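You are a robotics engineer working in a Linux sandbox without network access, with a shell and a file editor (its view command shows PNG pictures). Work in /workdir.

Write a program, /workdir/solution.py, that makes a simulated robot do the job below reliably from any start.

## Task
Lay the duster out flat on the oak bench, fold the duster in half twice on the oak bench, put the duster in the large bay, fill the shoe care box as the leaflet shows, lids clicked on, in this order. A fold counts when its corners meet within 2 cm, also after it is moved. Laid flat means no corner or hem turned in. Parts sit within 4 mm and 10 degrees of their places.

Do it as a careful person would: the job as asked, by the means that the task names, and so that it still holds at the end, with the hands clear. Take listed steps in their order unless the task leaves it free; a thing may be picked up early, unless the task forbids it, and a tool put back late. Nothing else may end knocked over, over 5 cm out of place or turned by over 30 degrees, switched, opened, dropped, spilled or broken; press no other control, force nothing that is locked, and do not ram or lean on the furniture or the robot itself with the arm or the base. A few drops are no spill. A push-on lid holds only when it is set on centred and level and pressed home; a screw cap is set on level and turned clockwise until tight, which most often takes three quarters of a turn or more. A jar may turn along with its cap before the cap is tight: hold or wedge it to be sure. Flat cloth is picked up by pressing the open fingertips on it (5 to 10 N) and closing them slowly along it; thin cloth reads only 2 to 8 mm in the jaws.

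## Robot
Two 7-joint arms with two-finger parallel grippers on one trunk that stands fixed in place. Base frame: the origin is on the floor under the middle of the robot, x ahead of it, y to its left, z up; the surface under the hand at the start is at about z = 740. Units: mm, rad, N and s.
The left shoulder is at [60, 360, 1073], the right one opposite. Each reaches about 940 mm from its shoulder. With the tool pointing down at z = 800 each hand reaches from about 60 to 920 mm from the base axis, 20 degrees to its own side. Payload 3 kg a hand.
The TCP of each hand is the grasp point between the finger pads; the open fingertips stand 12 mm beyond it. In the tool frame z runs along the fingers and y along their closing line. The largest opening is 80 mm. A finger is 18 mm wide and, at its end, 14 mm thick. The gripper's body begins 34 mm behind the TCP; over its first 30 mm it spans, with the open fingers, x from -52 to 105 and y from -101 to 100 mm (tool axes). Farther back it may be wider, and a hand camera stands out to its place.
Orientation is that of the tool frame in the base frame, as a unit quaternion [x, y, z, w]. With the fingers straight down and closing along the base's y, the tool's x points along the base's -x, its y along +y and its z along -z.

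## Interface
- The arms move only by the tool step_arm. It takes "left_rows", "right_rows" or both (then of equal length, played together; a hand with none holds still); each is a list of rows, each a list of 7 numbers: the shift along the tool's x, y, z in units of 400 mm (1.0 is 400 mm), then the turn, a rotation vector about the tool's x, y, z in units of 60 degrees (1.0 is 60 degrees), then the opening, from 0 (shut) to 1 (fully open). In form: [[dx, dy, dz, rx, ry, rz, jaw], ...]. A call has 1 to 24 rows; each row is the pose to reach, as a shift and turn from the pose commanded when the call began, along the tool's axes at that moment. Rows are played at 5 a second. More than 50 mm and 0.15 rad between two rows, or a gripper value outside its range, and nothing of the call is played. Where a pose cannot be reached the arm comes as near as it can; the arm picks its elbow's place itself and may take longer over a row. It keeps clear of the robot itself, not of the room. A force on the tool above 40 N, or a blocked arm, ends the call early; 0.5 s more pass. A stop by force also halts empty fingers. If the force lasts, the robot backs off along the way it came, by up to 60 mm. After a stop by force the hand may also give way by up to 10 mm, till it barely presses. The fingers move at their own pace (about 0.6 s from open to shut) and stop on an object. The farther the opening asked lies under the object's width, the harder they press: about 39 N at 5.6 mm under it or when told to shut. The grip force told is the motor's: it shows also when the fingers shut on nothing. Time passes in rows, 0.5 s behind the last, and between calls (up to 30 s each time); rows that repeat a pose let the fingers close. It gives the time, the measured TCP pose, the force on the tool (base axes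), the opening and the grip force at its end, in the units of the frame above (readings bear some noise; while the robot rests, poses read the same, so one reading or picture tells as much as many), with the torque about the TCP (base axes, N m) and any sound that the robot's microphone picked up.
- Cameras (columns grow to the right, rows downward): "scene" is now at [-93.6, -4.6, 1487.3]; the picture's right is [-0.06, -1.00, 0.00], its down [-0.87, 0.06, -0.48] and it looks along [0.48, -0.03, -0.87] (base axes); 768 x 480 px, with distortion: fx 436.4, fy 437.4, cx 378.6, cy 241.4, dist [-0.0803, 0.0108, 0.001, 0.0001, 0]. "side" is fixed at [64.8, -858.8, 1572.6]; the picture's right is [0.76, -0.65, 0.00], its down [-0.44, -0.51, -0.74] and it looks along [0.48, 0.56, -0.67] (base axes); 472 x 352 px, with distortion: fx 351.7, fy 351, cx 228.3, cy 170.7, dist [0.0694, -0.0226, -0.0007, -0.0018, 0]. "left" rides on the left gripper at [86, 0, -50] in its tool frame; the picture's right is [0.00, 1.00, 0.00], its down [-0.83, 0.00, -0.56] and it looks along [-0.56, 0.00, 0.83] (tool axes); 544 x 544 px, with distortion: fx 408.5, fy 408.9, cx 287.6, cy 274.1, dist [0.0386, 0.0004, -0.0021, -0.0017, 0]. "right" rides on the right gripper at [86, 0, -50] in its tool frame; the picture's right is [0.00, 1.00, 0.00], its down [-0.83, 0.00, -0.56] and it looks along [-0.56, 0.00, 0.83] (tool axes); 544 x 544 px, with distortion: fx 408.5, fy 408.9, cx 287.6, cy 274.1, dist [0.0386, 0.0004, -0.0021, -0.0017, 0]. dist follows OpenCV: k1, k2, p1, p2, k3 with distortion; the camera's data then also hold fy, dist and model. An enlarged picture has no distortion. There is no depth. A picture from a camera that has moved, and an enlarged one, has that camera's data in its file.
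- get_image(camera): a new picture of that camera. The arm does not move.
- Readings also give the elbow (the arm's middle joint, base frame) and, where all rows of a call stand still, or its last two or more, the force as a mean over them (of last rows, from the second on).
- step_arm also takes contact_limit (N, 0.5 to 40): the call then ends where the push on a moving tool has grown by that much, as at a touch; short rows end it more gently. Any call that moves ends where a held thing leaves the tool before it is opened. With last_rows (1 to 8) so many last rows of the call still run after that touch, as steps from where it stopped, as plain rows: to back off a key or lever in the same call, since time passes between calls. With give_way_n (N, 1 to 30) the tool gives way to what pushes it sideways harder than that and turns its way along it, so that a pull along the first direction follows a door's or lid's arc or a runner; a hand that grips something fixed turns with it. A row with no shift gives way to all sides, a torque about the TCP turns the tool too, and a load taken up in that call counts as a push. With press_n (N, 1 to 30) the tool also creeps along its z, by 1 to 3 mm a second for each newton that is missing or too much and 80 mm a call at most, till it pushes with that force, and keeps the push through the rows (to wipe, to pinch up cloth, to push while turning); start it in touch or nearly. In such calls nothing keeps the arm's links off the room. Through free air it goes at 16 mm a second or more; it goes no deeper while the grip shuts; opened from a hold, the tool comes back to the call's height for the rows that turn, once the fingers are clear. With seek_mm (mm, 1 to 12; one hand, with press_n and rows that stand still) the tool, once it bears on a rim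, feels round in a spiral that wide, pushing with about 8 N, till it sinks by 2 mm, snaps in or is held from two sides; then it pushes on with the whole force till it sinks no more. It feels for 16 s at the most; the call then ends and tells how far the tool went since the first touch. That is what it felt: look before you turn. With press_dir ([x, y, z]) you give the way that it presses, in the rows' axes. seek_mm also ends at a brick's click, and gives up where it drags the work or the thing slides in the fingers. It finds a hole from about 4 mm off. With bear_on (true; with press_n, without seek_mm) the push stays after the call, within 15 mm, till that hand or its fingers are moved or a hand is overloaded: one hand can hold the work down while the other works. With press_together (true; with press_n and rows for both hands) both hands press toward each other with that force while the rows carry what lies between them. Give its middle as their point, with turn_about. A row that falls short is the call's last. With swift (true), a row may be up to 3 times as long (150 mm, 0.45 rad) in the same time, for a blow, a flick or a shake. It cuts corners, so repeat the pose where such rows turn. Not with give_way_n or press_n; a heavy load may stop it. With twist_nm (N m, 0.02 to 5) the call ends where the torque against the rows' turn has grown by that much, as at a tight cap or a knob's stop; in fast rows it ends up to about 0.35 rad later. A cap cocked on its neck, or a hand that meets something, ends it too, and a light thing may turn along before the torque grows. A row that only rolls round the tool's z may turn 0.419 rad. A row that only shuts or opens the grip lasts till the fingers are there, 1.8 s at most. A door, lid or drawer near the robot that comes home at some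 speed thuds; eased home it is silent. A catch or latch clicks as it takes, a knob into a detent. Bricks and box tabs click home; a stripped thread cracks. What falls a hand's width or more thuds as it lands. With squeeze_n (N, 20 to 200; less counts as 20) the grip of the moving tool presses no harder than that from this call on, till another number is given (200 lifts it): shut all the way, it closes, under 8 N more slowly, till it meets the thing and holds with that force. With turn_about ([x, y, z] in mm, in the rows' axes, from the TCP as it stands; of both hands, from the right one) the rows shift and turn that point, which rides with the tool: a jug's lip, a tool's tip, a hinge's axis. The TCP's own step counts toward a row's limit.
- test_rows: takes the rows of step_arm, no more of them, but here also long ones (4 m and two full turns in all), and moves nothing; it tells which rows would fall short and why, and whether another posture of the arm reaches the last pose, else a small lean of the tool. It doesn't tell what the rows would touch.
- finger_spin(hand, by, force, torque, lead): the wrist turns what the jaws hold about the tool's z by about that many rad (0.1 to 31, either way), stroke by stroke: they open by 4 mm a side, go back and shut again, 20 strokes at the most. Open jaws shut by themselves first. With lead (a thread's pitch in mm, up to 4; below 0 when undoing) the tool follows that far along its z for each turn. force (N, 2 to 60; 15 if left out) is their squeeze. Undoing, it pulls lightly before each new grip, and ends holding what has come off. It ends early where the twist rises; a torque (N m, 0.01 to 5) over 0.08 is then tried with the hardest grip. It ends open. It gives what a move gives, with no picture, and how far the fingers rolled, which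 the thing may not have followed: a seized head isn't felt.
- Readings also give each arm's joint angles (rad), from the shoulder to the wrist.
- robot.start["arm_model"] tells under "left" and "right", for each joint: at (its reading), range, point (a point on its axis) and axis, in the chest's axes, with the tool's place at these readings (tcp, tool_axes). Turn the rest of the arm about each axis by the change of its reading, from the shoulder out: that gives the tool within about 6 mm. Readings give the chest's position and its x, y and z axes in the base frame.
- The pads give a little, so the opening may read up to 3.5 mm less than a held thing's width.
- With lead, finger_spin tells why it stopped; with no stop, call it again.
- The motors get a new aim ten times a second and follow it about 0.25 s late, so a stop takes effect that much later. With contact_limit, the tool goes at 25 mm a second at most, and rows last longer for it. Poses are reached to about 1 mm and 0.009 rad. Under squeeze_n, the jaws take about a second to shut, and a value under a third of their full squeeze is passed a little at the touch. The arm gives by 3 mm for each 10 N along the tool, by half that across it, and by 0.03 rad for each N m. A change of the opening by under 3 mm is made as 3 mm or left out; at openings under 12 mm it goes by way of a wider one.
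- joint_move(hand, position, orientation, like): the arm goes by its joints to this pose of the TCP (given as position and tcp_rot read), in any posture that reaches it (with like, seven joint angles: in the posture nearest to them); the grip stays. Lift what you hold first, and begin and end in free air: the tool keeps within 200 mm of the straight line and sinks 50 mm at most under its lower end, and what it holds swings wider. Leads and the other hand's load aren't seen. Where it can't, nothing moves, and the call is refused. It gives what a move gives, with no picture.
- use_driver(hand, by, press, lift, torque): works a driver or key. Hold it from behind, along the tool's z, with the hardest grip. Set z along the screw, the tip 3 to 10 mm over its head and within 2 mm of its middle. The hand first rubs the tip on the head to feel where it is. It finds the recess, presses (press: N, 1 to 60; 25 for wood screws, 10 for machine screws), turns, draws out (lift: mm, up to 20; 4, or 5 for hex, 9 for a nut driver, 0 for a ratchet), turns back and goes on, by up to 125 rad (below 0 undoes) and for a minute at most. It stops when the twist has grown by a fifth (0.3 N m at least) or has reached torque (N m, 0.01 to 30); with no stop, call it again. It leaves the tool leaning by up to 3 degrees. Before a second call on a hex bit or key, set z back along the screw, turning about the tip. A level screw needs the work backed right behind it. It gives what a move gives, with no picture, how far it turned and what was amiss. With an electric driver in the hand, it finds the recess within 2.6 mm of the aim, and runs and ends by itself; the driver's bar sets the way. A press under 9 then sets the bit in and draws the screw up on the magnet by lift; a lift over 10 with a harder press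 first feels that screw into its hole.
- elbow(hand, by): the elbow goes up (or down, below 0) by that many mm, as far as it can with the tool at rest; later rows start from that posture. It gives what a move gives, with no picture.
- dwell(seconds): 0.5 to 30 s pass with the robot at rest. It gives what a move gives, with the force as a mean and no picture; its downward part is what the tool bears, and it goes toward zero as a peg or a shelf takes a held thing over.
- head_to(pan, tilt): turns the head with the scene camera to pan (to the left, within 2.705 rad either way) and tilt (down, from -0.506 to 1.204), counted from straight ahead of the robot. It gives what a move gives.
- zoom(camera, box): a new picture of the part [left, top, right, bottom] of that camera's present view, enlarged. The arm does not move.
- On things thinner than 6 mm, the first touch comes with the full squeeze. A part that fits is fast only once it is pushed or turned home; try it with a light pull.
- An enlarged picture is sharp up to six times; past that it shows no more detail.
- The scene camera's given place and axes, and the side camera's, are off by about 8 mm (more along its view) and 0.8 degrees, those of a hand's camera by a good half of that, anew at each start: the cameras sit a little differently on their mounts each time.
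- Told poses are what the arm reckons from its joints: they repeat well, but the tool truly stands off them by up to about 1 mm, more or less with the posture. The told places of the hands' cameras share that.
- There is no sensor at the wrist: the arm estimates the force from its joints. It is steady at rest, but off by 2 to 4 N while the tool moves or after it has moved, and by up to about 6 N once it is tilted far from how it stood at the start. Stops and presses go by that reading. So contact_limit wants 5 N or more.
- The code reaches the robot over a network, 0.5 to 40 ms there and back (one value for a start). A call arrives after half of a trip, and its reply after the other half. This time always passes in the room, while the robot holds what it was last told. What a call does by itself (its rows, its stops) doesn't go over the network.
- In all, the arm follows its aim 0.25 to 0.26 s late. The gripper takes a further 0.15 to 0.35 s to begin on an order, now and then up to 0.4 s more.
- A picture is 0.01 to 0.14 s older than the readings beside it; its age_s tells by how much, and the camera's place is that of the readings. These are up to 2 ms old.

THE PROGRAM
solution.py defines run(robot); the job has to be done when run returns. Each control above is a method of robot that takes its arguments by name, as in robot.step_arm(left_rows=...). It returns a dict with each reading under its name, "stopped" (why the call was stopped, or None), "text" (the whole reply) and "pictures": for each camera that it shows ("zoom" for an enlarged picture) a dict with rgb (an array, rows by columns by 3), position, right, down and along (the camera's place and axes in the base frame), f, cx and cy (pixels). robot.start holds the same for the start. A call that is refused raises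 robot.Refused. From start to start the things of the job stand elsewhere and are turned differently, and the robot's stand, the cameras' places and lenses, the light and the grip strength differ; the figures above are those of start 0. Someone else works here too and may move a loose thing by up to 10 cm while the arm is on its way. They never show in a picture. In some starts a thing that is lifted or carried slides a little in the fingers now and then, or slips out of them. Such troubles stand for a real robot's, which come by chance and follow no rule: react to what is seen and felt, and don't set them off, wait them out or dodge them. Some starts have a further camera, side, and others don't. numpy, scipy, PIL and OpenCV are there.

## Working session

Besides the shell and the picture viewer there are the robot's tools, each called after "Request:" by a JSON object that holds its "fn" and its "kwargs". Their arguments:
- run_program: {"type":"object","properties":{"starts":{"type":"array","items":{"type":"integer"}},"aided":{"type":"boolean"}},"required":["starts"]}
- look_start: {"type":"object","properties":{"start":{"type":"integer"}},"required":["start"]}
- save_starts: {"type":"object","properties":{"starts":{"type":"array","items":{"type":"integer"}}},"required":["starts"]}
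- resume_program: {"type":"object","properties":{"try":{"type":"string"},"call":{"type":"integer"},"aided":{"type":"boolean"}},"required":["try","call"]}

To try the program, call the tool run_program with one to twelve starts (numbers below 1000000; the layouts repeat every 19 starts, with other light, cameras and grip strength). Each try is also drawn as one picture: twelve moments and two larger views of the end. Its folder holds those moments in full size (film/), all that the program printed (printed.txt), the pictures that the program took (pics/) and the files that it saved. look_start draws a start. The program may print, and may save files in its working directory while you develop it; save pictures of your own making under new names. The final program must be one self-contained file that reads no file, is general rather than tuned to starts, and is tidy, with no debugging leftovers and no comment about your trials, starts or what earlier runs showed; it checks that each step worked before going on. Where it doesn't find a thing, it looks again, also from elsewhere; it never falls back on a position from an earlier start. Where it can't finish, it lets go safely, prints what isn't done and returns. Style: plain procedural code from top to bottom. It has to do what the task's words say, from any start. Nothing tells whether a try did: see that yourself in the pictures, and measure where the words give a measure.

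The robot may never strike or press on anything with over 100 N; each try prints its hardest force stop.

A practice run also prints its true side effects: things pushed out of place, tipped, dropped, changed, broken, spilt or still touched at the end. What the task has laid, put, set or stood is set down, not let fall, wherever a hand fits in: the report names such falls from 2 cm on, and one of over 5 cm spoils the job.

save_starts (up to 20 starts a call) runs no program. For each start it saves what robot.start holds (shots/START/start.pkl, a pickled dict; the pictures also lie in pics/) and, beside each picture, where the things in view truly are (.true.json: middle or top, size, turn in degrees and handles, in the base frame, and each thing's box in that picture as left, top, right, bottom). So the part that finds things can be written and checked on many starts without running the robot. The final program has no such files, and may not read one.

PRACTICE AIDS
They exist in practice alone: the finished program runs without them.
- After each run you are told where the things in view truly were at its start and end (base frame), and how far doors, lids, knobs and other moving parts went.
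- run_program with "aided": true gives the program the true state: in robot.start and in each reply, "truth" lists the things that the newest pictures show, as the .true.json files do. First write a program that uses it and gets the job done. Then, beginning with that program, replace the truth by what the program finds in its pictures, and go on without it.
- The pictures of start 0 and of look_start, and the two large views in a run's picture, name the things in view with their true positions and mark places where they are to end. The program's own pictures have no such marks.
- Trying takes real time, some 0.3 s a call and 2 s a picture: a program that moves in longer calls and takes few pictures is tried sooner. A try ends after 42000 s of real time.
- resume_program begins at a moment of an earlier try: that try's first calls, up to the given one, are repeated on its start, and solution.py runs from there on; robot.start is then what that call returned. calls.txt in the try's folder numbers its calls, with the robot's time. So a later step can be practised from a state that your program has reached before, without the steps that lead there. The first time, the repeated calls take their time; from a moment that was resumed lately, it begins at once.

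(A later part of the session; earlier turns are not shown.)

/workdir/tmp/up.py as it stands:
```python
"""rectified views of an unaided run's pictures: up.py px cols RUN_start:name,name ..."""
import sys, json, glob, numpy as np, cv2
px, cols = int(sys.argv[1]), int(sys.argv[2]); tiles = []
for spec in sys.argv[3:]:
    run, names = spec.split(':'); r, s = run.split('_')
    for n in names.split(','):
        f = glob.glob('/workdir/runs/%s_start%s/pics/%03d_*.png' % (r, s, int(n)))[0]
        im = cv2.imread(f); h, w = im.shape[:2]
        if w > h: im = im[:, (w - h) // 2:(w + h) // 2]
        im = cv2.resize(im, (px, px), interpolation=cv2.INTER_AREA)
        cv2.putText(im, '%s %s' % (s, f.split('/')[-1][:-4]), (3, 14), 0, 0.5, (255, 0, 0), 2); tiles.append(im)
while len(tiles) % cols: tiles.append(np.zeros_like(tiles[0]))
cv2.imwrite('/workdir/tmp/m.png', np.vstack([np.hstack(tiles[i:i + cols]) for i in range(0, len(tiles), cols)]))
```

```bash
cd /workdir; cat src/d_outline.py; sed -n 1,200p src/a_core.py
```

```text
# ---------------------------------------------------------------- seeing the duster

DUSTER = 294.0  # the length of its hems


def orange(pic, points):
    """Above zero where a point has the duster's colour: pinker than oak in its sheen, deeper in its folds."""
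    bright, red, yellow = np.moveaxis(tones_at(pic, points), -1, 0)
    sheen = red - 0.2 * yellow + 0.25 * bright - 0.045
    deep = (red + 0.4 * yellow + 0.38 * np.maximum(bright, -1.0) - 0.25) / 3
    overexposed = np.where(bright + red + pic['oak'][:2].sum() > 5.53, (yellow - 0.1) / 2, -1)
    return np.where(in_view(pic, points), np.clip(np.max([sheen, deep, overexposed], axis=0), -0.06, 0.3), -0.06)


def behind_box(pic, points):
    rim_high = points + (pic['at'] - points) * (BENCH + 36 - points[..., 2:]) / (pic['at'][2] - points[..., 2:])
    return np.any([(np.abs(from_box(p))[..., :2] < [163, 108]).all(-1) for p in (points, rim_high)], axis=0)


def cloth_mask(pic, points, strict, glare):
    """Where the duster shows. Strictly, a sharp edge has to part it from wood that is tinted by its light.

    Up to 'glare' mm from what is surely cloth, an overexposed patch may be cloth too.
    """
    score = orange(pic, points)
    mask = ndimage.gaussian_filter(np.minimum(score, 0.06), 0.8) > 0
    if not strict or mask.sum() < 2500:
        return mask
    score, colours = ndimage.gaussian_filter(score, 1.0), cv2.GaussianBlur(tones_at(pic, points), (0, 0), 0.7)
    sure = ndimage.binary_erosion(score > 0.35 * np.percentile(score[mask], 70), iterations=2)
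    wood = score < -0.01
    if glare:
        white = ndimage.binary_dilation(colours[..., :2].sum(-1) + pic['oak'][:2].sum() > 5.5, iterations=3)
        wood &= ~white | (ndimage.distance_transform_edt(~sure) >= glare)
    seeds = np.where(sure, 2, ndimage.binary_erosion(wood, border_value=1)).astype(np.int32)
    return cv2.watershed(np.clip(colours * [50, 260, 120] + [128, 60, 80], 0, 255).astype(np.uint8), seeds) == 2


def outline(pic, centre, reach, z=2.0, strict=False, glare=0, beside_box=True):
    """The duster's outline as it shows on a level plane: a point for each mm, anticlockwise; else None."""
    points = plane(centre[0] - reach, centre[0] + reach, centre[1] - reach, centre[1] + reach, BENCH + z, 1)
    disc = cv2.getStructuringElement(cv2.MORPH_ELLIPSE, (7, 7))
    mask = cloth_mask(pic, points, strict, glare)
    mask[[0, -1]] = mask[:, [0, -1]] = False
    if beside_box:
        mask &= ~behind_box(pic, points)
    mask = ndimage.binary_fill_holes(cv2.morphologyEx(mask.astype(np.uint8), cv2.MORPH_CLOSE, disc)).astype(np.uint8)
    core = largest_patch(cv2.morphologyEx(mask, cv2.MORPH_OPEN, disc, iterations=3)).astype(np.uint8)
    if core.sum() < 2500:
        return None
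    mask &= cv2.dilate(core, disc, iterations=5)
    rim = max(cv2.findContours(mask, cv2.RETR_EXTERNAL, cv2.CHAIN_APPROX_NONE)[0], key=len)[:, 0]
    rim = ndimage.gaussian_filter1d(points[rim[:, 1], rim[:, 0]], 1.0, axis=0, mode='wrap')
    along = np.r_[0, np.cumsum(np.linalg.norm(np.diff(rim, axis=0), axis=1))]
    return np.stack([np.interp(np.arange(along[-1]), along, v) for v in rim.T], 1)


def line_through(points):
    """A point and the direction of the straight line that most of the points follow, in their order."""
    dx, dy, x, y = cv2.fitLine(points[:, :2].astype(np.float32), cv2.DIST_L1, 0, 0.01, 0.001)[:, 0]
    way = np.array([dx, dy, 0.0])
    return np.array([x, y, points[0, 2]], float), way * np.sign(way @ (points[-1] - points[0]))


def crossing(a, b):
    (p, u), (q, v) = a, b
    return p + u * np.cross(q - p, v)[2] / np.cross(u, v)[2]


def hem(rim, p, way, begin, end, within=20):
    """The line that an outline follows near a stretch of the line from p along a bearing; else None."""
    along, across = (rim - p) @ unit(way), (rim - p) @ unit(way + 90)
    aligned_with = np.abs((np.roll(rim, -3, 0) - np.roll(rim, 3, 0)) @ unit(way)) > 4.5
    near = np.flatnonzero((along > begin) & (along < end) & (np.abs(across) < within) & aligned_with)
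    return line_through(rim[near[np.argsort(along[near])]]) if len(near) > 0.45 * (end - begin) else None


def corner_seen(hand, p, ways, begin=10, end=70):
    """Where two hems cross in a hand's picture that should leave p along these bearings; else None."""
    pic = picture(hand)
    note_keep(hand[0], pic)
    rim = outline(pic, p, 130, strict=True)
    if rim is None:
        return None
    rim = rim[in_view(pic, rim, 6)]
    close = rim[np.linalg.norm((rim - p)[:, :2], axis=1) < 60]
    if not len(close):
        return None
    p = close[(close @ (unit(ways[0]) + unit(ways[1]))).argmin()]
    lines = [hem(rim, p, way, begin, end, 24) for way in ways]
    if any(line is None for line in lines):
        return None
    p = crossing(*((line[0], unit(way)) for line, way in zip(lines, ways)))
    note_corner(hand, p)
    return p if in_view(pic, p, 14) else None


def tips(rim):
    """An outline's points that may be corners, with the bearings of their hems and how far from square they are."""
    ahead, behind = np.roll(rim, -14, 0) - rim, rim - np.roll(rim, 14, 0)
    bend = np.degrees(np.arctan2(np.cross(behind, ahead)[:, 2], (behind * ahead).sum(1)))
    found = []
    for i in np.flatnonzero((bend > 50) & (bend == ndimage.maximum_filter1d(bend, 25, mode='wrap'))):
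        sides = [np.take(rim, i + way * np.arange(4, 26), 0, mode='wrap') for way in (1, -1)]
        lines = [line_through(side) for side in sides]
        angle = wrap(bearing(lines[1][1]) - bearing(lines[0][1]), 180)
        if 35 < angle < 135 and apart(crossing(*lines), rim[i]) < 7:
            crooked = sum(np.abs(np.cross(side - p, way)[:, 2]).mean() for side, (p, way) in zip(sides, lines))
            found.append(SimpleNamespace(
                at=crossing(*lines), hems=[bearing(way) for _, way in lines], inward=bearing(lines[0][1]) + angle / 2,
                flaw=abs(angle - 90) / 15 + 2 * crooked + apart(crossing(*lines), rim[i]) / 2))
    return found


def sheet(rim, yaw=0.0):
    """An outline as four straight sides, anticlockwise from the near right corner for one who faces along yaw.

    Gives the corners, the sides' lengths and how far the outline strays from them; None if it has no such sides.
    """
    middle, size, turn = cv2.minAreaRect(rim[:, :2].astype(np.float32))
    yaw = wrap(turn, yaw, 90)
    size = np.array(size[::-1] if round((yaw - turn) / 90) % 2 else size)
    rough = placed(np.c_[size / 2 * [[-1, -1], [1, -1], [1, 1], [-1, 1]], np.zeros(4)], [*middle, rim[0, 2], yaw])
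    lines = [hem(rim, rough[i], yaw + 90 * i, 0.12 * size[i % 2], 0.88 * size[i % 2]) for i in range(4)]
    if any(line is None for line in lines):
        return None
    corners = np.array([crossing(lines[i - 1], lines[i]) for i in range(4)])
    inside = np.min([np.cross(way, rim - p)[:, 2] for p, way in lines], axis=0)
    return SimpleNamespace(
        corners=corners, middle=corners.mean(0), stray=float(np.abs(inside).max()),
        sides=np.array([apart(corners[i], corners[i - 3]) for i in range(4)]),
        yaw=yaw + np.mean([wrap(bearing(way) - yaw - 90 * i) for i, (_, way) in enumerate(lines)]))


def look_at_duster(z=2.0):
    """A picture and the duster's outline in it, looked for where it was last and then all round."""
    for pic, reach in zip(views(now.duster, 240), (240, 330, 330)):
        rim = outline(pic, now.duster, reach, z)
        note_keep('s', pic)
        if rim is not None and np.abs(rim - now.duster)[:, :2].max() < reach - 4:
            now.duster = (rim.min(0) + rim.max(0)) / 2
            return pic, rim
    raise Stuck('the duster is not in sight')


def folded_as(length, width, z, yaw=0.0):
    """The duster's four sides if it lies on the bench as a rectangle of about this size and height; else None."""
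    look_at_bench()
    pic, rim = look_at_duster(z)
    for rim in (rim, outline(pic, now.duster, 240, z, strict=True)):
        shape = None if rim is None else sheet(rim, yaw)
        note_sheet(shape)
        if shape and np.abs(shape.sides - [length, width] * 2).max() < 3 + 4 * z and shape.stray < 9 + 2 * z:
            return shape
    return None


def duster_in_bay():
    """Whether the duster shows as a small square within the bay's walls."""
    bay = placed(BAY, now.box)[0]
    for pic in views(bay, 240):
        rim = outline(pic, bay, 220, 16, strict=True, beside_box=False)
        note_keep('s', pic)
        if rim is not None:
            rim = from_box(rim) - BAY
            note('bay', _cloth(), rim.min(0)[:2], rim.max(0)[:2])
            if (np.abs(rim[:, :2]) < [102, 108]).all() and np.ptp(rim[:, :2], axis=0).min() > 115:
                return True
    return False
"""Folds the duster, lays it in the shoe care box and fills the box as its leaflet shows.

Lengths are in mm in the robot's base frame, angles in degrees. A thing's pose is (x, y, z, yaw).
A hand's heading is the way it faces: its camera is behind, and its fingers close across that way.
"""
from itertools import combinations
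from types import SimpleNamespace

import cv2
import numpy as np
from scipy import ndimage
from scipy.optimize import least_squares
from scipy.spatial.transform import Rotation as Rot

BENCH = 740.0
HANDS = ('left', 'right')
SIDE = {'left': 1, 'right': -1}
SHOULDER = {'left': np.array([60.0, 360.0, 1073.0]), 'right': np.array([60.0, -360.0, 1073.0])}
DOWN = Rot.from_quat([0, 1, 0, 0])
UP = np.array([0.0, 0.0, 1.0])
COLOURS = ('black', 'brown', 'cream')

now = SimpleNamespace()  # the robot, its last readings and what has been found so far


class Stuck(Exception):
    """A step that could not be done."""


# ---------------------------------------------------------------- geometry

def unit(degrees):
    return np.array([np.cos(np.radians(degrees)), np.sin(np.radians(degrees)), 0.0])


def bearing(v):
    return float(np.degrees(np.arctan2(v[1], v[0])))


def wrap(degrees, centre=0.0, span=360.0):
    return (degrees - centre + span / 2) % span - span / 2 + centre


def at(p, z):
    return np.array([p[0], p[1], z], float)


def apart(p, q):
    """Distance as seen from above."""
    return float(np.hypot(p[0] - q[0], p[1] - q[1]))


def facing(heading, pitch=0.0):
    """Tool pointing down; a positive pitch swings the fingers forward."""
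    return Rot.from_euler('ZY', [heading, -pitch], degrees=True) * DOWN


def placed(points, poses, shift=1):
    """Points of a thing's own frame in the base frame, for one pose or many."""
    poses = np.asarray(poses, float)[..., None, :]
    c, s = np.cos(np.radians(poses[..., 3])), np.sin(np.radians(poses[..., 3]))
    x, y, z = np.atleast_2d(np.asarray(points, float)).T
    return np.stack([c * x - s * y, s * x + c * y, z + 0 * c], -1) + shift * poses[..., :3]


def grid(pose, reach, steps):
    axes = [c + np.arange(-round(r / s), round(r / s) + 1) * s for c, r, s in zip(pose, reach, steps)]
    return np.stack(np.meshgrid(*axes, indexing='ij'), -1)


# ---------------------------------------------------------------- moving

def position(hand):
    return np.array(now.reading[hand + '_position'], float)


def rotation(hand):
    return Rot.from_quat(now.reading[hand + '_tcp_rot'])


def opening(hand):
    return now.reading[hand + '_opening']


def split(hand, turn):
    """A tool's rotation as its lean and its heading, the heading counted within the wrist's range."""
    turn = turn * DOWN.inv()
    z, w = turn.as_quat()[2:]
    heading = np.radians(wrap(np.degrees(2 * np.arctan2(z, w)), -50 * SIDE[hand]))
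    return np.r_[(turn * Rot.from_rotvec(-heading * UP)).as_rotvec()[:2], heading]


def heading_of(hand):
    return float(np.degrees(split(hand, now.turn[hand])[2]))


def joined(v):
    return Rot.from_rotvec([v[0], v[1], 0]) * Rot.from_rotvec(v[2] * UP) * DOWN


def play(paths, **options):
    """Plays each hand's list of (position, rotation, opening); tells whether all of it was played."""
    for i in range(0, len(next(iter(paths.values()))), 24):
        rows = {}
        for hand, path in paths.items():
            back = now.turn[hand].inv()
            rows[hand + '_rows'] = [
                [*(back.apply(p - position(hand)) / 400).tolist(),
                 *((back * turn).as_rotvec() / np.radians(60)).tolist(), float(np.clip(jaw / 80, 0, 1))]
                for p, turn, jaw in path[i:i + 24]]
        now.reading = now.robot.step_arm(**rows, **options)
        whole = not now.reading['stopped'] and 'out of reach' not in now.reading['text']
        for hand, path in paths.items():
            p, turn, now.jaw[hand] = path[i:i + 24][-1]
            astray = (rotation(hand).inv() * turn).magnitude() > (0.06 if 'press_n' in options else 0.02)
            now.turn[hand] = turn if whole and not astray else rotation(hand)
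            if (astray or np.linalg.norm(position(hand) - p) > 6) and not options: note('  miss', hand, position(hand) - p, (rotation(hand).inv() * turn).magnitude())
        if not whole:
            return False
    return True


def go(ways, step=45.0, **options):
    """Takes hands together through waypoints (position, rotation, opening); None keeps what was before."""
    paths = {hand: [] for hand in ways}
    last = {hand: (position(hand), now.turn[hand], now.jaw[hand]) for hand in ways}
    for stage in zip(*ways.values()):
        goal = {hand: tuple(old if new is None else new for old, new in zip(last[hand], point))
                for hand, point in zip(ways, stage)}
        begin, end = ({hand: np.r_[pose[hand][0], split(hand, pose[hand][1])] for hand in ways} for pose in (last, goal))
        rows = 1 + int(max(max(np.linalg.norm(d[:3]) / step, np.linalg.norm(d[3:]) / 0.14)
                           for d in (end[hand] - begin[hand] for hand in ways)))
        for hand in ways:
            paths[hand] += [(v[:3], joined(v[3:]), goal[hand][2]) for v in np.linspace(begin[hand], end[hand], rows + 1)[1:]]
        last = goal
    return play(paths, **options)


def together(*stages):
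    """Stages, each with a waypoint for every hand, as the hands' ways."""
    return {hand: [stage[hand] for stage in stages] for hand in stages[0]}


def move(hand, p=None, turn=None, jaw=None, **options):
    return go({hand: [(p, turn, jaw)]}, **options)


def stay(hands, rows, jaw=None, **options):
    """Keeps hands where they are for some rows."""
    return play({hand: [(position(hand), now.turn[hand], now.jaw[hand] if jaw is None else jaw)] * rows
                 for hand in hands}, **options)


def rise(hands, by, jaw=None):
    return go({hand: [(position(hand) + by * UP, None, jaw)] for hand in hands})


def untwist(hand, p=None, turn=None):
    """Takes an arm to a pose, or leaves its hand where it is, in the posture with the elbow on top."""
    p, turn = position(hand) if p is None else p, now.turn[hand] if turn is None else turn
    like = [0, 0, 0, 2.2, 0, 1, float(split(hand, turn)[2])]
    try:
        now.reading = now.robot.joint_move(hand=hand, position=np.asarray(p, float).tolist(),
                                           orientation=turn.as_quat().tolist(), like=like)
    except now.robot.Refused as refusal:
        note('refused', refusal)
        return False
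    now.turn[hand] = turn if (rotation(hand).inv() * turn).magnitude() < 0.02 else rotation(hand)
    note('untwisted', hand, now.reading[hand + '_joint angles'])
    return True


def arrives(hand, p, turn, jaw):
    """Moves a hand and tells whether it has got to the pose, or nearly."""
    if move(hand, p, turn, jaw):
        return True
    return np.linalg.norm(position(hand) - p) < 15 and (rotation(hand).inv() * turn).magnitude() < 0.05


def travel(ways, step=45.0):
    """A move through free air that has to arrive; an arm that falls short goes on alone."""
    if go(ways, step):
        return
    if now.reading['stopped'] and 'left the tool' not in now.reading['text']:
        raise Stuck('a hand ran into something')
    for hand, way in ways.items():
        p, turn, jaw = (next((point[i] for point in way[::-1] if point[i] is not None), None) for i in range(3))
        p, turn = position(hand) if p is None else p, now.turn[hand] if turn is None else turn
        if not arrives(hand, p, turn, jaw) and not (untwist(hand) and arrives(hand, p, turn, jaw)):
            raise Stuck('the %s hand does not get where it should' % hand)


def leaned(hand, p, turn):
    """The rotation, tipped as far as the arm needs it to reach a place far from its shoulder."""
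    way = at(np.subtract(p, SHOULDER[hand]), 0)
    out = np.arcsin(np.clip((np.linalg.norm(way) - 784) / 200, 0, 0.5))
    return Rot.from_rotvec(np.cross(way, UP) / np.linalg.norm(way) * out) * turn


def park(*hands):
```

```bash
cd /workdir; python3 tmp/up.py 330 5 087_2021:143,145,166,168,182 087_2022:142,144,165,167,180 087_2027:142,144,167,169,182 087_2014:140,142,167,169,182; sed -n 125,185p runs/087_start2021/calls.txt | awk '{printf "%s:%s:%s ", $1, $2, substr($4,1,4)}'; echo; sed -n 125,185p runs/087_start2022/calls.txt | awk '{printf "%s:%s:%s ", $1,$2, substr($4,1,4)}'; echo; sed -n 125,185p runs/087_start2014/calls.txt | awk '{printf "%s:%s:%s ", $1,$2, substr($4,1,4)}'
```

```text
125:196.0:step 126:203.8:step 127:205.4:step 128:207.3:step 129:211.2:step 130:211.2:get_ 131:211.4:zoom 132:211.6:zoom 133:214.8:step 134:216.7:step 135:218.2:step 136:222.9:step 137:223.9:step 138:226.5:step 139:228.3:join 140:228.3:get_ 141:228.6:zoom 142:228.7:zoom 143:231.1:step 144:231.2:get_ 145:232.1:step 146:233.1:step 147:235.4:step 148:241.1:step 149:242.0:step 150:242.8:step 151:244.3:step 152:244.3:get_ 153:247.4:step 154:249.5:step 155:251.2:step 156:251.3:zoom 157:251.4:zoom 158:252.5:step 159:252.5:zoom 160:254.0:step 161:254.1:get_ 162:255.6:step 163:257.9:step 164:259.6:step 165:259.6:get_ 166:260.8:step 167:260.8:get_ 168:262.2:step 169:264.2:step 170:266.5:step 171:267.4:step 172:269.3:step 173:271.3:step 174:272.6:step 175:276.1:step 176:276.1:zoom 177:279.0:step 178:280.1:step 179:280.2:get_ 180:281.4:step 181:281.4:get_ 182:282.8:step 183:284.3:step 184:287.7:step 185:287.7:get_ 
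125:207.4:step 126:209.2:step 127:212.3:step 128:215.5:step 129:215.5:get_ 130:215.7:zoom 131:215.9:zoom 132:219.8:step 133:221.7:step 134:223.2:step 135:227.6:step 136:228.5:step 137:230.9:step 138:232.6:join 139:232.7:get_ 140:232.9:zoom 141:233.0:zoom 142:235.4:step 143:235.5:get_ 144:236.5:step 145:237.4:step 146:240.2:step 147:241.7:step 148:242.4:step 149:244.1:step 150:244.2:get_ 151:247.2:step 152:249.2:step 153:251.1:step 154:251.1:zoom 155:251.2:zoom 156:252.3:step 157:252.4:zoom 158:253.8:step 159:253.8:get_ 160:255.5:step 161:257.7:step 162:258.7:step 163:258.7:get_ 164:259.9:step 165:260.0:get_ 166:261.3:step 167:262.8:step 168:265.4:step 169:266.1:step 170:268.1:step 171:269.6:step 172:270.9:step 173:274.5:step 174:274.5:zoom 175:277.3:step 176:278.5:step 177:278.5:get_ 178:279.7:step 179:279.8:get_ 180:281.1:step 181:282.7:step 182:286.0:step 183:286.1:get_ 184:287.2:step 185:287.9:step 
125:190.2:step 126:190.9:step 127:196.2:step 128:198.9:step 129:201.0:step 130:204.4:step 131:205.9:join 132:205.9:get_ 133:206.1:zoom 134:206.3:zoom 135:209.6:step 136:210.7:step 137:212.2:step 138:216.3:step 139:217.2:step 140:219.7:step 141:219.8:get_ 142:220.0:zoom 143:220.1:zoom 144:222.7:step 145:222.7:get_ 146:223.6:step 147:224.6:step 148:226.7:step 149:228.0:step 150:228.7:step 151:230.3:step 152:230.3:get_ 153:233.3:step 154:235.7:step 155:237.4:step 156:237.4:zoom 157:237.6:zoom 158:238.6:step 159:238.6:zoom 160:240.2:step 161:240.2:get_ 162:241.8:step 163:243.8:step 164:244.8:step 165:244.8:get_ 166:246.0:step 167:246.0:get_ 168:247.3:step 169:249.1:step 170:251.6:step 171:252.4:step 172:254.3:step 173:255.8:step 174:257.1:step 175:259.9:step 176:259.9:zoom 177:263.3:step 178:265.1:step 179:265.1:get_ 180:266.4:step 181:266.4:get_ 182:267.7:step 183:269.2:step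 184:272.8:step 185:272.8:get_ 
```

View /workdir/tmp/m.png

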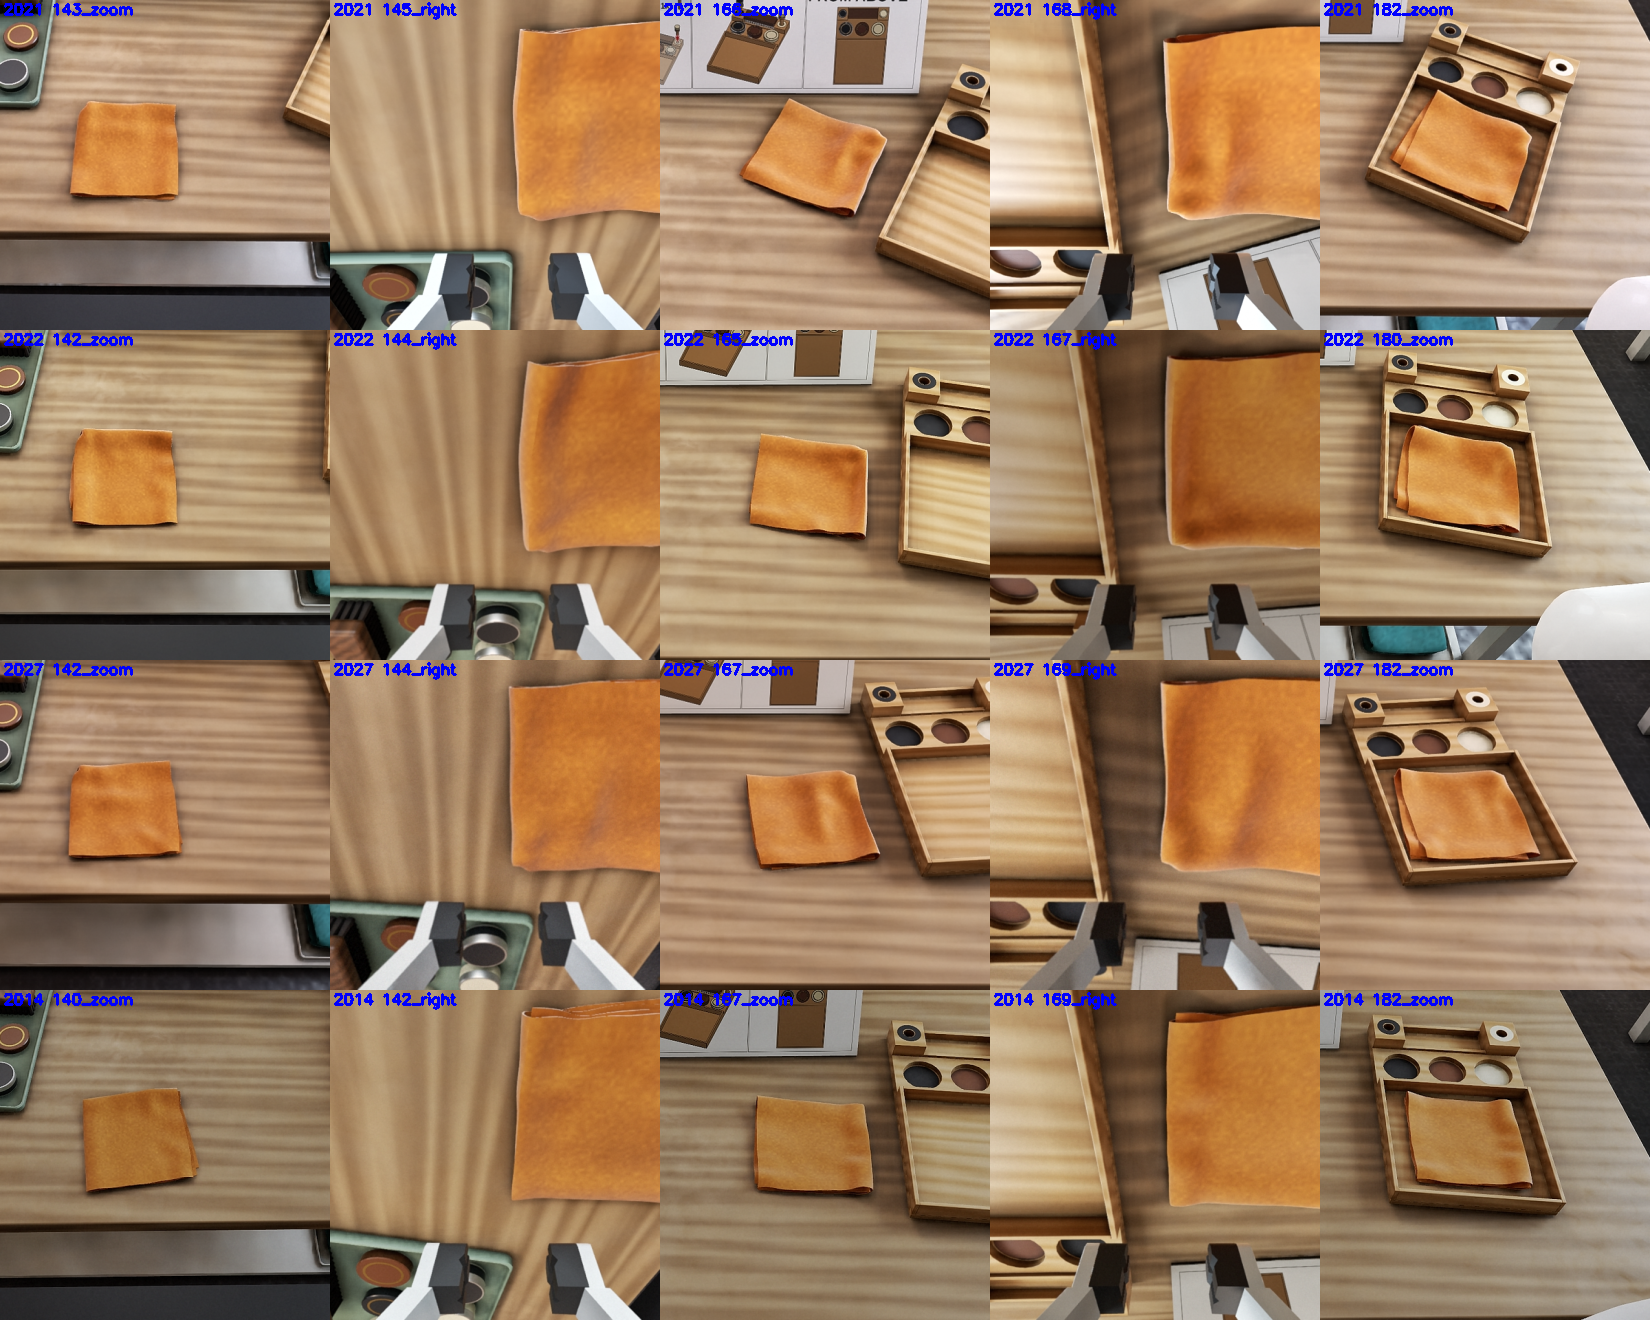

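```bash
cd /workdir; cat tmp/g2.py; for r in 083 084 086; do echo "#### $r"; python3 tmp/g2.py $r 2>&1 | cut -c1-330; done
```

```text
import re, glob, sys, json, numpy as np
for r in sys.argv[1:]:
  for i, d in enumerate(sorted(glob.glob('/workdir/runs/%s_start*' % r))):
    t = open(d + '/log.txt').read()
    ev = []
    for l in t.split('\n'):
        m = re.search(r'FOLD1 (L\S* R\[[^]]*\])', l)
        if m:
            if ev and ev[-1].startswith('L['): ev.pop()
            ev.append(m.group(1))
        m = re.search(r'(bay )?SPREAD (\d+)/\d+(\[\[.*?\]\])', l)
        if m:
            tag = re.search(r'@(\w+)', l)
            e = ('bay' if m.group(1) else tag.group(1)[:3].upper() + ':' if tag else 'S') + m.group(2) + ' ' + str(np.array(json.loads(m.group(3)))[:, :2].tolist()).replace(' ', '')[1:-1]
            if not m.group(1) and not tag: e += ' y' + l.rstrip(']').split(',')[-1]
            if not (ev and ev[-1][0] == e[0] and not tag): ev.append(e)
        m = re.search(r'(hang2?|single) \[(T.*)\]', l)
        if m and '-v' in sys.argv: ev.append(m.group(1) + ' ' + m.group(2))
        m = re.search(r'pinched \[\[right,\S*,([\d.]+)\]\]|regrip ([\d.]+)', l)
        if m and ev: ev.append('p' + (m.group(1) or 'r' + m.group(2)))
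        if 'PRINT' in l or 'trouble' in l or 'Traceback' in l: ev.append(l.split(' ', 1)[-1][:70])
    print(d[-3:], i, ' | '.join(ev)[:400])
#### 083
551 0 L[1,6,13] R[-1,-1,2] | LAN:10 [-8,1],[1,0],[2,2] | pr7.2 | S11 [-8,-1],[0,1],[1,3] y198 | p3.4 | bay5 [0,2],[0,0],[1,2] | PRINT Stopped: the cream dauber does not go into its place | PRINT Not done: the cream dauber, the black dauber
552 1 L[3,7,13] R[11,-5,0] | LAN:17 [-8,3],[-12,-5],[2,4] | pr6.5 | S18 [-9,1],[-12,-9],[1,2] y212 | p0.00 | p0.00 | p0.00 | p2.0 | bay42 [1,3],[-35,-14],[1,5] | PRINT All done.
553 2 L[0,13,13] R[-4,8,5] | LAN:13 [-12,3],[0,-1],[0,-1] | pr6.5 | S14 [-12,2],[1,1],[0,0] y199 | p3.4 | bay7 [-1,3],[2,1],[1,0] | PRINT All done.
554 3 L[3,7,13] R[-1,-1,1] | LAN:15 [-15,3],[-1,-2],[-4,-3] | pr6.1 | S20 [-17,-2],[3,2],[-2,-1] y194 | p5.0 | bay5 [-1,1],[-1,-1],[1,0] | PRINT All done.
555 4 L[6,7,12] R[8,-10,0] | LAN:18 [-3,1],[-3,-10],[9,3] | pr6.8 | S16 [-3,1],[-4,-10],[7,1] y197 | p3.1 | bay16 [0,2],[-7,-9],[2,3] | PRINT All done.
556 5 L[5,8,13] R[1,0,2] | LAN:51 [-35,34],[5,2],[3,3] | pr3.7 | S49 [-42,25],[2,4],[2,4] y204 | p3.7 | bay32 [-13,22],[2,3],[2,4] | PRINT Stopped: the duster is not in sight | PRINT Not done: putting it in the bay, the black tin, the brown tin, t
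557 6 L[-1,5,12] R[-3,5,4] | LAN:22 [-18,-7],[-8,-4],[1,3] | pr5.1 | S26 [-18,-8],[5,6],[1,1] y197 | p3.4 | bay9 [-2,-3],[0,2],[0,2] | PRINT All done.
558 7 L[0,6,16] R[-2,-1,1] | LAN:19 [-14,-1],[2,5],[2,8] | pr7.8 | S17 [-10,0],[2,9],[-2,8] y198 | p5.0 | bay11 [0,1],[2,8],[0,8] | PRINT All done.
560 8 L[4,8,13] R[-5,-1,1] | LAN:13 [-8,-2],[1,0],[3,4] | pr4.2 | S9 [-5,-2],[0,2],[1,4] y198 | p4.6 | bay5 [0,2],[1,2],[2,3] | PRINT All done.
562 9 L[5,9,13] R[0,-2,1] | LAN:18 [-16,3],[1,0],[0,2] | pr5.5 | S18 [-16,-3],[1,3],[0,1] y197 | p5.1 | bay5 [-2,1],[-1,0],[1,2] | PRINT All done.
563 10 L[4,15,13] R[4,-2,1] | LAN:22 [-13,13],[-17,-9],[-2,3] | pr6.7 | S23 [-12,14],[-16,-9],[-2,1] y206 | p1.9 | bay27 [-12,13],[-20,-13],[-2,2] | PRINT All done.
566 11 L[5,8,13] R[1,-4,0] | LAN:17 [-17,0],[-4,-4],[-5,-3] | pr6.7 | S18 [-16,-5],[-1,3],[-2,-2] y197 | p5.4 | bay6 [-4,-1],[-4,-1],[0,0] | PRINT All done.
#### 084
570 0 L[-5,0,13] R[-5,-1,1] | LAN:23 [-20,-4],[2,0],[2,4] | pr3.6 | S26 [-19,-7],[5,4],[1,5] y201 | p3.5 | SQU:24 [-18,-1],[5,4],[3,5] | p3.5 | bay11 [-3,-4],[1,2],[1,5]
571 1 L[4,9,7] R[-3,6,4] | LAN:17 [-8,2],[8,0],[6,2] | pr6.9 | S18 [-7,2],[10,3],[7,2] y183 | p5.3 | SQU:13 [-6,2],[6,3],[5,2] | p5.6 | bay8 [-1,3],[1,-1],[3,0]
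572 2 L[1,6,13] R[-3,4,1] | LAN:18 [-12,-1],[5,4],[5,4] | pr6.2 | S26 [-14,-2],[8,10],[4,4] y185 | p4.1 | SQU:10 [1,6],[0,5],[6,7] | p5.4 | bay6 [1,5],[1,4],[4,5]
573 3 L[-1,5,13] R[-5,0,1] | LAN:10 [-10,0],[-2,1],[-2,3] | pr6.5 | S11 [-10,-1],[0,2],[-1,3] y190 | p4.0 | SQU:7 [-1,5],[-2,1],[3,6] | p5.6 | bay6 [-1,5],[-3,1],[1,3]
574 4 L[-1,7,15] R[2,-1,1] | LAN:19 [-6,4],[-13,-14],[-5,-10] | pr7.0 | S20 [-6,4],[-12,-16],[-3,-9] y183 | p2.0 | SQU:21 [-6,4],[-16,-13],[-2,-8] | p2.0 | bay21 [-7,5],[-16,-13],[-1,-6]
575 5 L[0,7,12] R[-1,2,6] | LAN:16 [-15,-4],[0,-1],[-1,1] | pr4.2 | S20 [-16,-3],[3,1],[1,1] y181 | p2.0 | SQU:17 [-16,-5],[-11,-5],[0,1] | p2.3 | bay19 [-14,-2],[-16,-6],[0,2]
576 6 L[0,6,12] R[-3,3,2] | LAN:12 [-7,2],[3,1],[5,4] | pr7.3 | S14 [-8,0],[5,2],[6,4] y185 | p3.8 | SQU:11 [1,4],[-2,-1],[6,7] | p2.7 | bay7 [2,3],[0,1],[4,6]
577 7 L[2,7,13] R[-4,-1,1] | LAN:14 [-10,2],[-1,3],[3,6] | pr6.9 | S15 [-10,1],[1,7],[3,7] y186 | p5.2 | SQU:10 [0,8],[1,6],[4,9] | p3.6 | bay8 [1,5],[2,6],[4,7]
579 8 L[0,6,13] R[-6,2,1] | LAN:23 [-21,0],[2,1],[-1,3] | pr5.2 | S20 [-20,-5],[-1,2],[-1,3] y200 | p5.5 | SQU:18 [-18,2],[0,2],[0,3] | p3.5 | bay8 [-3,2],[2,3],[1,4]
581 9 L[4,6,13] R[-2,-5,0] | LAN:15 [-7,-1],[-1,-3],[5,8] | pr4.1 | S16 [-8,-1],[2,1],[5,8] y179 | p5.0 | SQU:15 [-8,-1],[1,1],[4,8] | p5.3 | bay9 [-3,1],[3,2],[4,7]
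582 10 L[3,10,13] R[-3,5,3] | LAN:12 [-9,3],[2,0],[3,2] | pr3.5 | S11 [-8,2],[1,1],[2,3] y198 | p5.3 | SQU:8 [0,7],[-3,1],[3,6] | p3.3 | bay5 [1,5],[0,1],[3,4]
585 11 L[1,6,13] R[-4,0,1] | LAN:14 [-11,-2],[0,-2],[2,2] | pr7.2 | S14 [-12,-3],[0,0],[1,2] y194 | p4.0 | SQU:9 [0,4],[-1,2],[4,8] | p5.2 | bay5 [1,3],[0,1],[3,4]
#### 086
012 0 L[1,7,13] R[0,-1,1] | LAN:13 [-10,0],[1,2],[2,5] | pr7.1 | S14 [-9,-2],[2,3],[3,5] y185 | p4.0 | SQU:10 [-1,5],[3,5],[5,8] | p3.7 | bay8 [2,5],[2,4],[4,7]
015 1 L[0,6,12] R[-4,3,1] | LAN:16 [-16,-4],[-1,-1],[-3,0] | pr5.8 | S17 [-17,-3],[0,1],[-4,0] y183 | p6.8 | SQU:38 [-18,30],[-29,-6],[-30,-3] | p2.0 | S38 [-16,32],[-31,-3],[-29,-1] y0]] z743 | p2.0 | S39 [-15,33],[-33,-1],[-29,0] y0]] z743 | p2.0 | bay49 [-14,27],[-46,-9],[-30,0]
024 2 L[-1,3,13] R[-3,-2,1] | LAN:10 [-6,1],[2,1],[3,4] | pr6.8 | S11 [-7,1],[3,2],[2,4] y189 | p3.8 | SQU:7 [0,2],[0,2],[3,6] | p4.1 | bay33 [0,2],[-25,-14],[2,5]
025 3 L[4,8,13] R[0,1,2] | LAN:13 [-9,0],[1,2],[3,4] | pr4.2 | S13 [-10,-1],[-2,3],[2,4] y199 | p11.1 | SQU:16 [-3,3],[-16,-2],[-14,1] | p4.8 | bay25 [2,3],[-21,-1],[-20,0]
574 4 L[2,10,12] R[-3,5,4] | LAN:12 [-8,2],[2,-2],[2,-1] | pr7.2 | S13 [-10,2],[2,0],[1,-1] y188 | p4.0 | SQU:6 [0,4],[2,0],[4,4] | p5.2 | bay7 [-1,4],[1,0],[2,2]
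575 5 L[0,6,12] R[-8,3,3] | LAN:15 [-4,2],[11,1],[7,4] | pr4.5 | S19 [-4,0],[12,8],[5,5] y188 | p4.2 | SQU:51 [-7,27],[-29,-19],[2,4] | p2.0 | S52 [-7,28],[-35,-16],[2,5] y1]] z741 | p2.0 | S53 [-7,28],[-36,-16],[2,5] y1]] z741 | p2.0 | bay54 [-2,2],[-41,-26],[1,8]
597 6 L[2,7,11] R[-5,-2,1] | LAN:18 [-16,-5],[-3,-17],[-4,-11] | pr5.2 | S19 [-16,-5],[-1,-15],[-3,-11] y182 | p1.7 | S20 [-16,-6],[-4,-19],[-2,-12] y0]] z741 | p3.8 | SQU:31 [4,30],[-8,2],[9,20] | p6.7 | bay52 [2,31],[-39,0],[-12,23]
599 7 L[-1,9,12] R[2,0,5] | LAN:12 [-6,5],[1,1],[3,3] | pr5.3 | S13 [-9,4],[2,3],[2,4] y188 | p7.8 | SQU:34 [-3,2],[-20,-11],[4,13] | p1.9 | S39 [-3,2],[-28,-8],[5,12] y2]] z743 | p1.9 | S40 [-3,3],[-29,-7],[5,13] y2]] z743 | p1.9 | bay51 [-1,2],[-39,-16],[2,13]
602 8 L[2,11,13] R[-4,6,4] | LAN:30 [-10,13],[5,-13],[5,-9] | pr6.5 | S32 [-11,13],[4,-15],[4,-12] y178 | p6.1 | SQU:42 [-1,25],[-10,-16],[0,-1] | p3.4 | bay37 [3,22],[-7,-13],[1,-2]
603 9 L[1,6,10] R[-4,2,1] | LAN:14 [-8,0],[3,3],[4,6] | pr4.3 | S16 [-10,-1],[3,6],[3,6] y197 | p6.7 | SQU:29 [-6,28],[-14,2],[5,13] | p2.2 | S34 [-5,28],[-22,-1],[6,12] y4]] z741 | p2.2 | S35 [-5,28],[-24,-1],[6,13] y4]] z741 | p2.2 | bay49 [-7,26],[-38,-11],[1,14]
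605 10 L[0,8,12] R[1,3,2] | LAN:17 [-13,1],[-2,2],[4,5] | pr5.5 | S18 [-13,0],[4,5],[5,5] y185 | p2.1 | S18 [-13,0],[2,6],[5,5] y1]] z741 | p2.3 | S18 [-14,-1],[1,6],[3,5] y187 | p1.9 | S18 [-13,0],[0,5],[4,6] y1]] z741 | p2.1 | S18 [-14,1],[0,6],[4,6] y1]] z741 | p2.1 | bay19 [-13,-1],[-17,-5],[0,3]
607 11 L[5,16,12] R[1,1,2] | LAN:19 [-11,12],[-6,-6],[-1,-1] | pr4.6 | S24 [-15,11],[-11,-11],[-1,-2] y182 | p5.7 | SQU:21 [-2,15],[-8,-4],[2,5] | p2.3 | S20 [-8,15],[-10,-4],[2,5] y2]] z741 | p1.9 | S20 [-8,15],[-11,-3],[2,5] y2]] z741 | p1.9 | bay22 [-9,15],[-16,-5],[1,3]
```

```bash
cd /workdir; for r in 083 084 085 086 087; do d=$(ls -d runs/${r}_* | head -1); echo "### $r"; grep -n "clamp('right'\|clamp('left'\|gather({" $d/solution.py; done; grep -v "^\s*$" runs/086_start597/printed.txt | cut -c1-220 | sed -n 1,90p
```

```text
### 083
### 084
### 085
### 086
1270:    gather({'left': (80, 13), 'right': (80, 48)})
1271:    clamp('left', 28)
1274:    gather({'right': (48, 48, 13)})
1275:    clamp('right', 34)
### 087
1240:    gather({'left': (80, 13), 'right': (80, 48)})
1241:    clamp('left', 28)
1243:    gather({'right': (48, 48, 13)})
1244:    clamp('right', 31)
```

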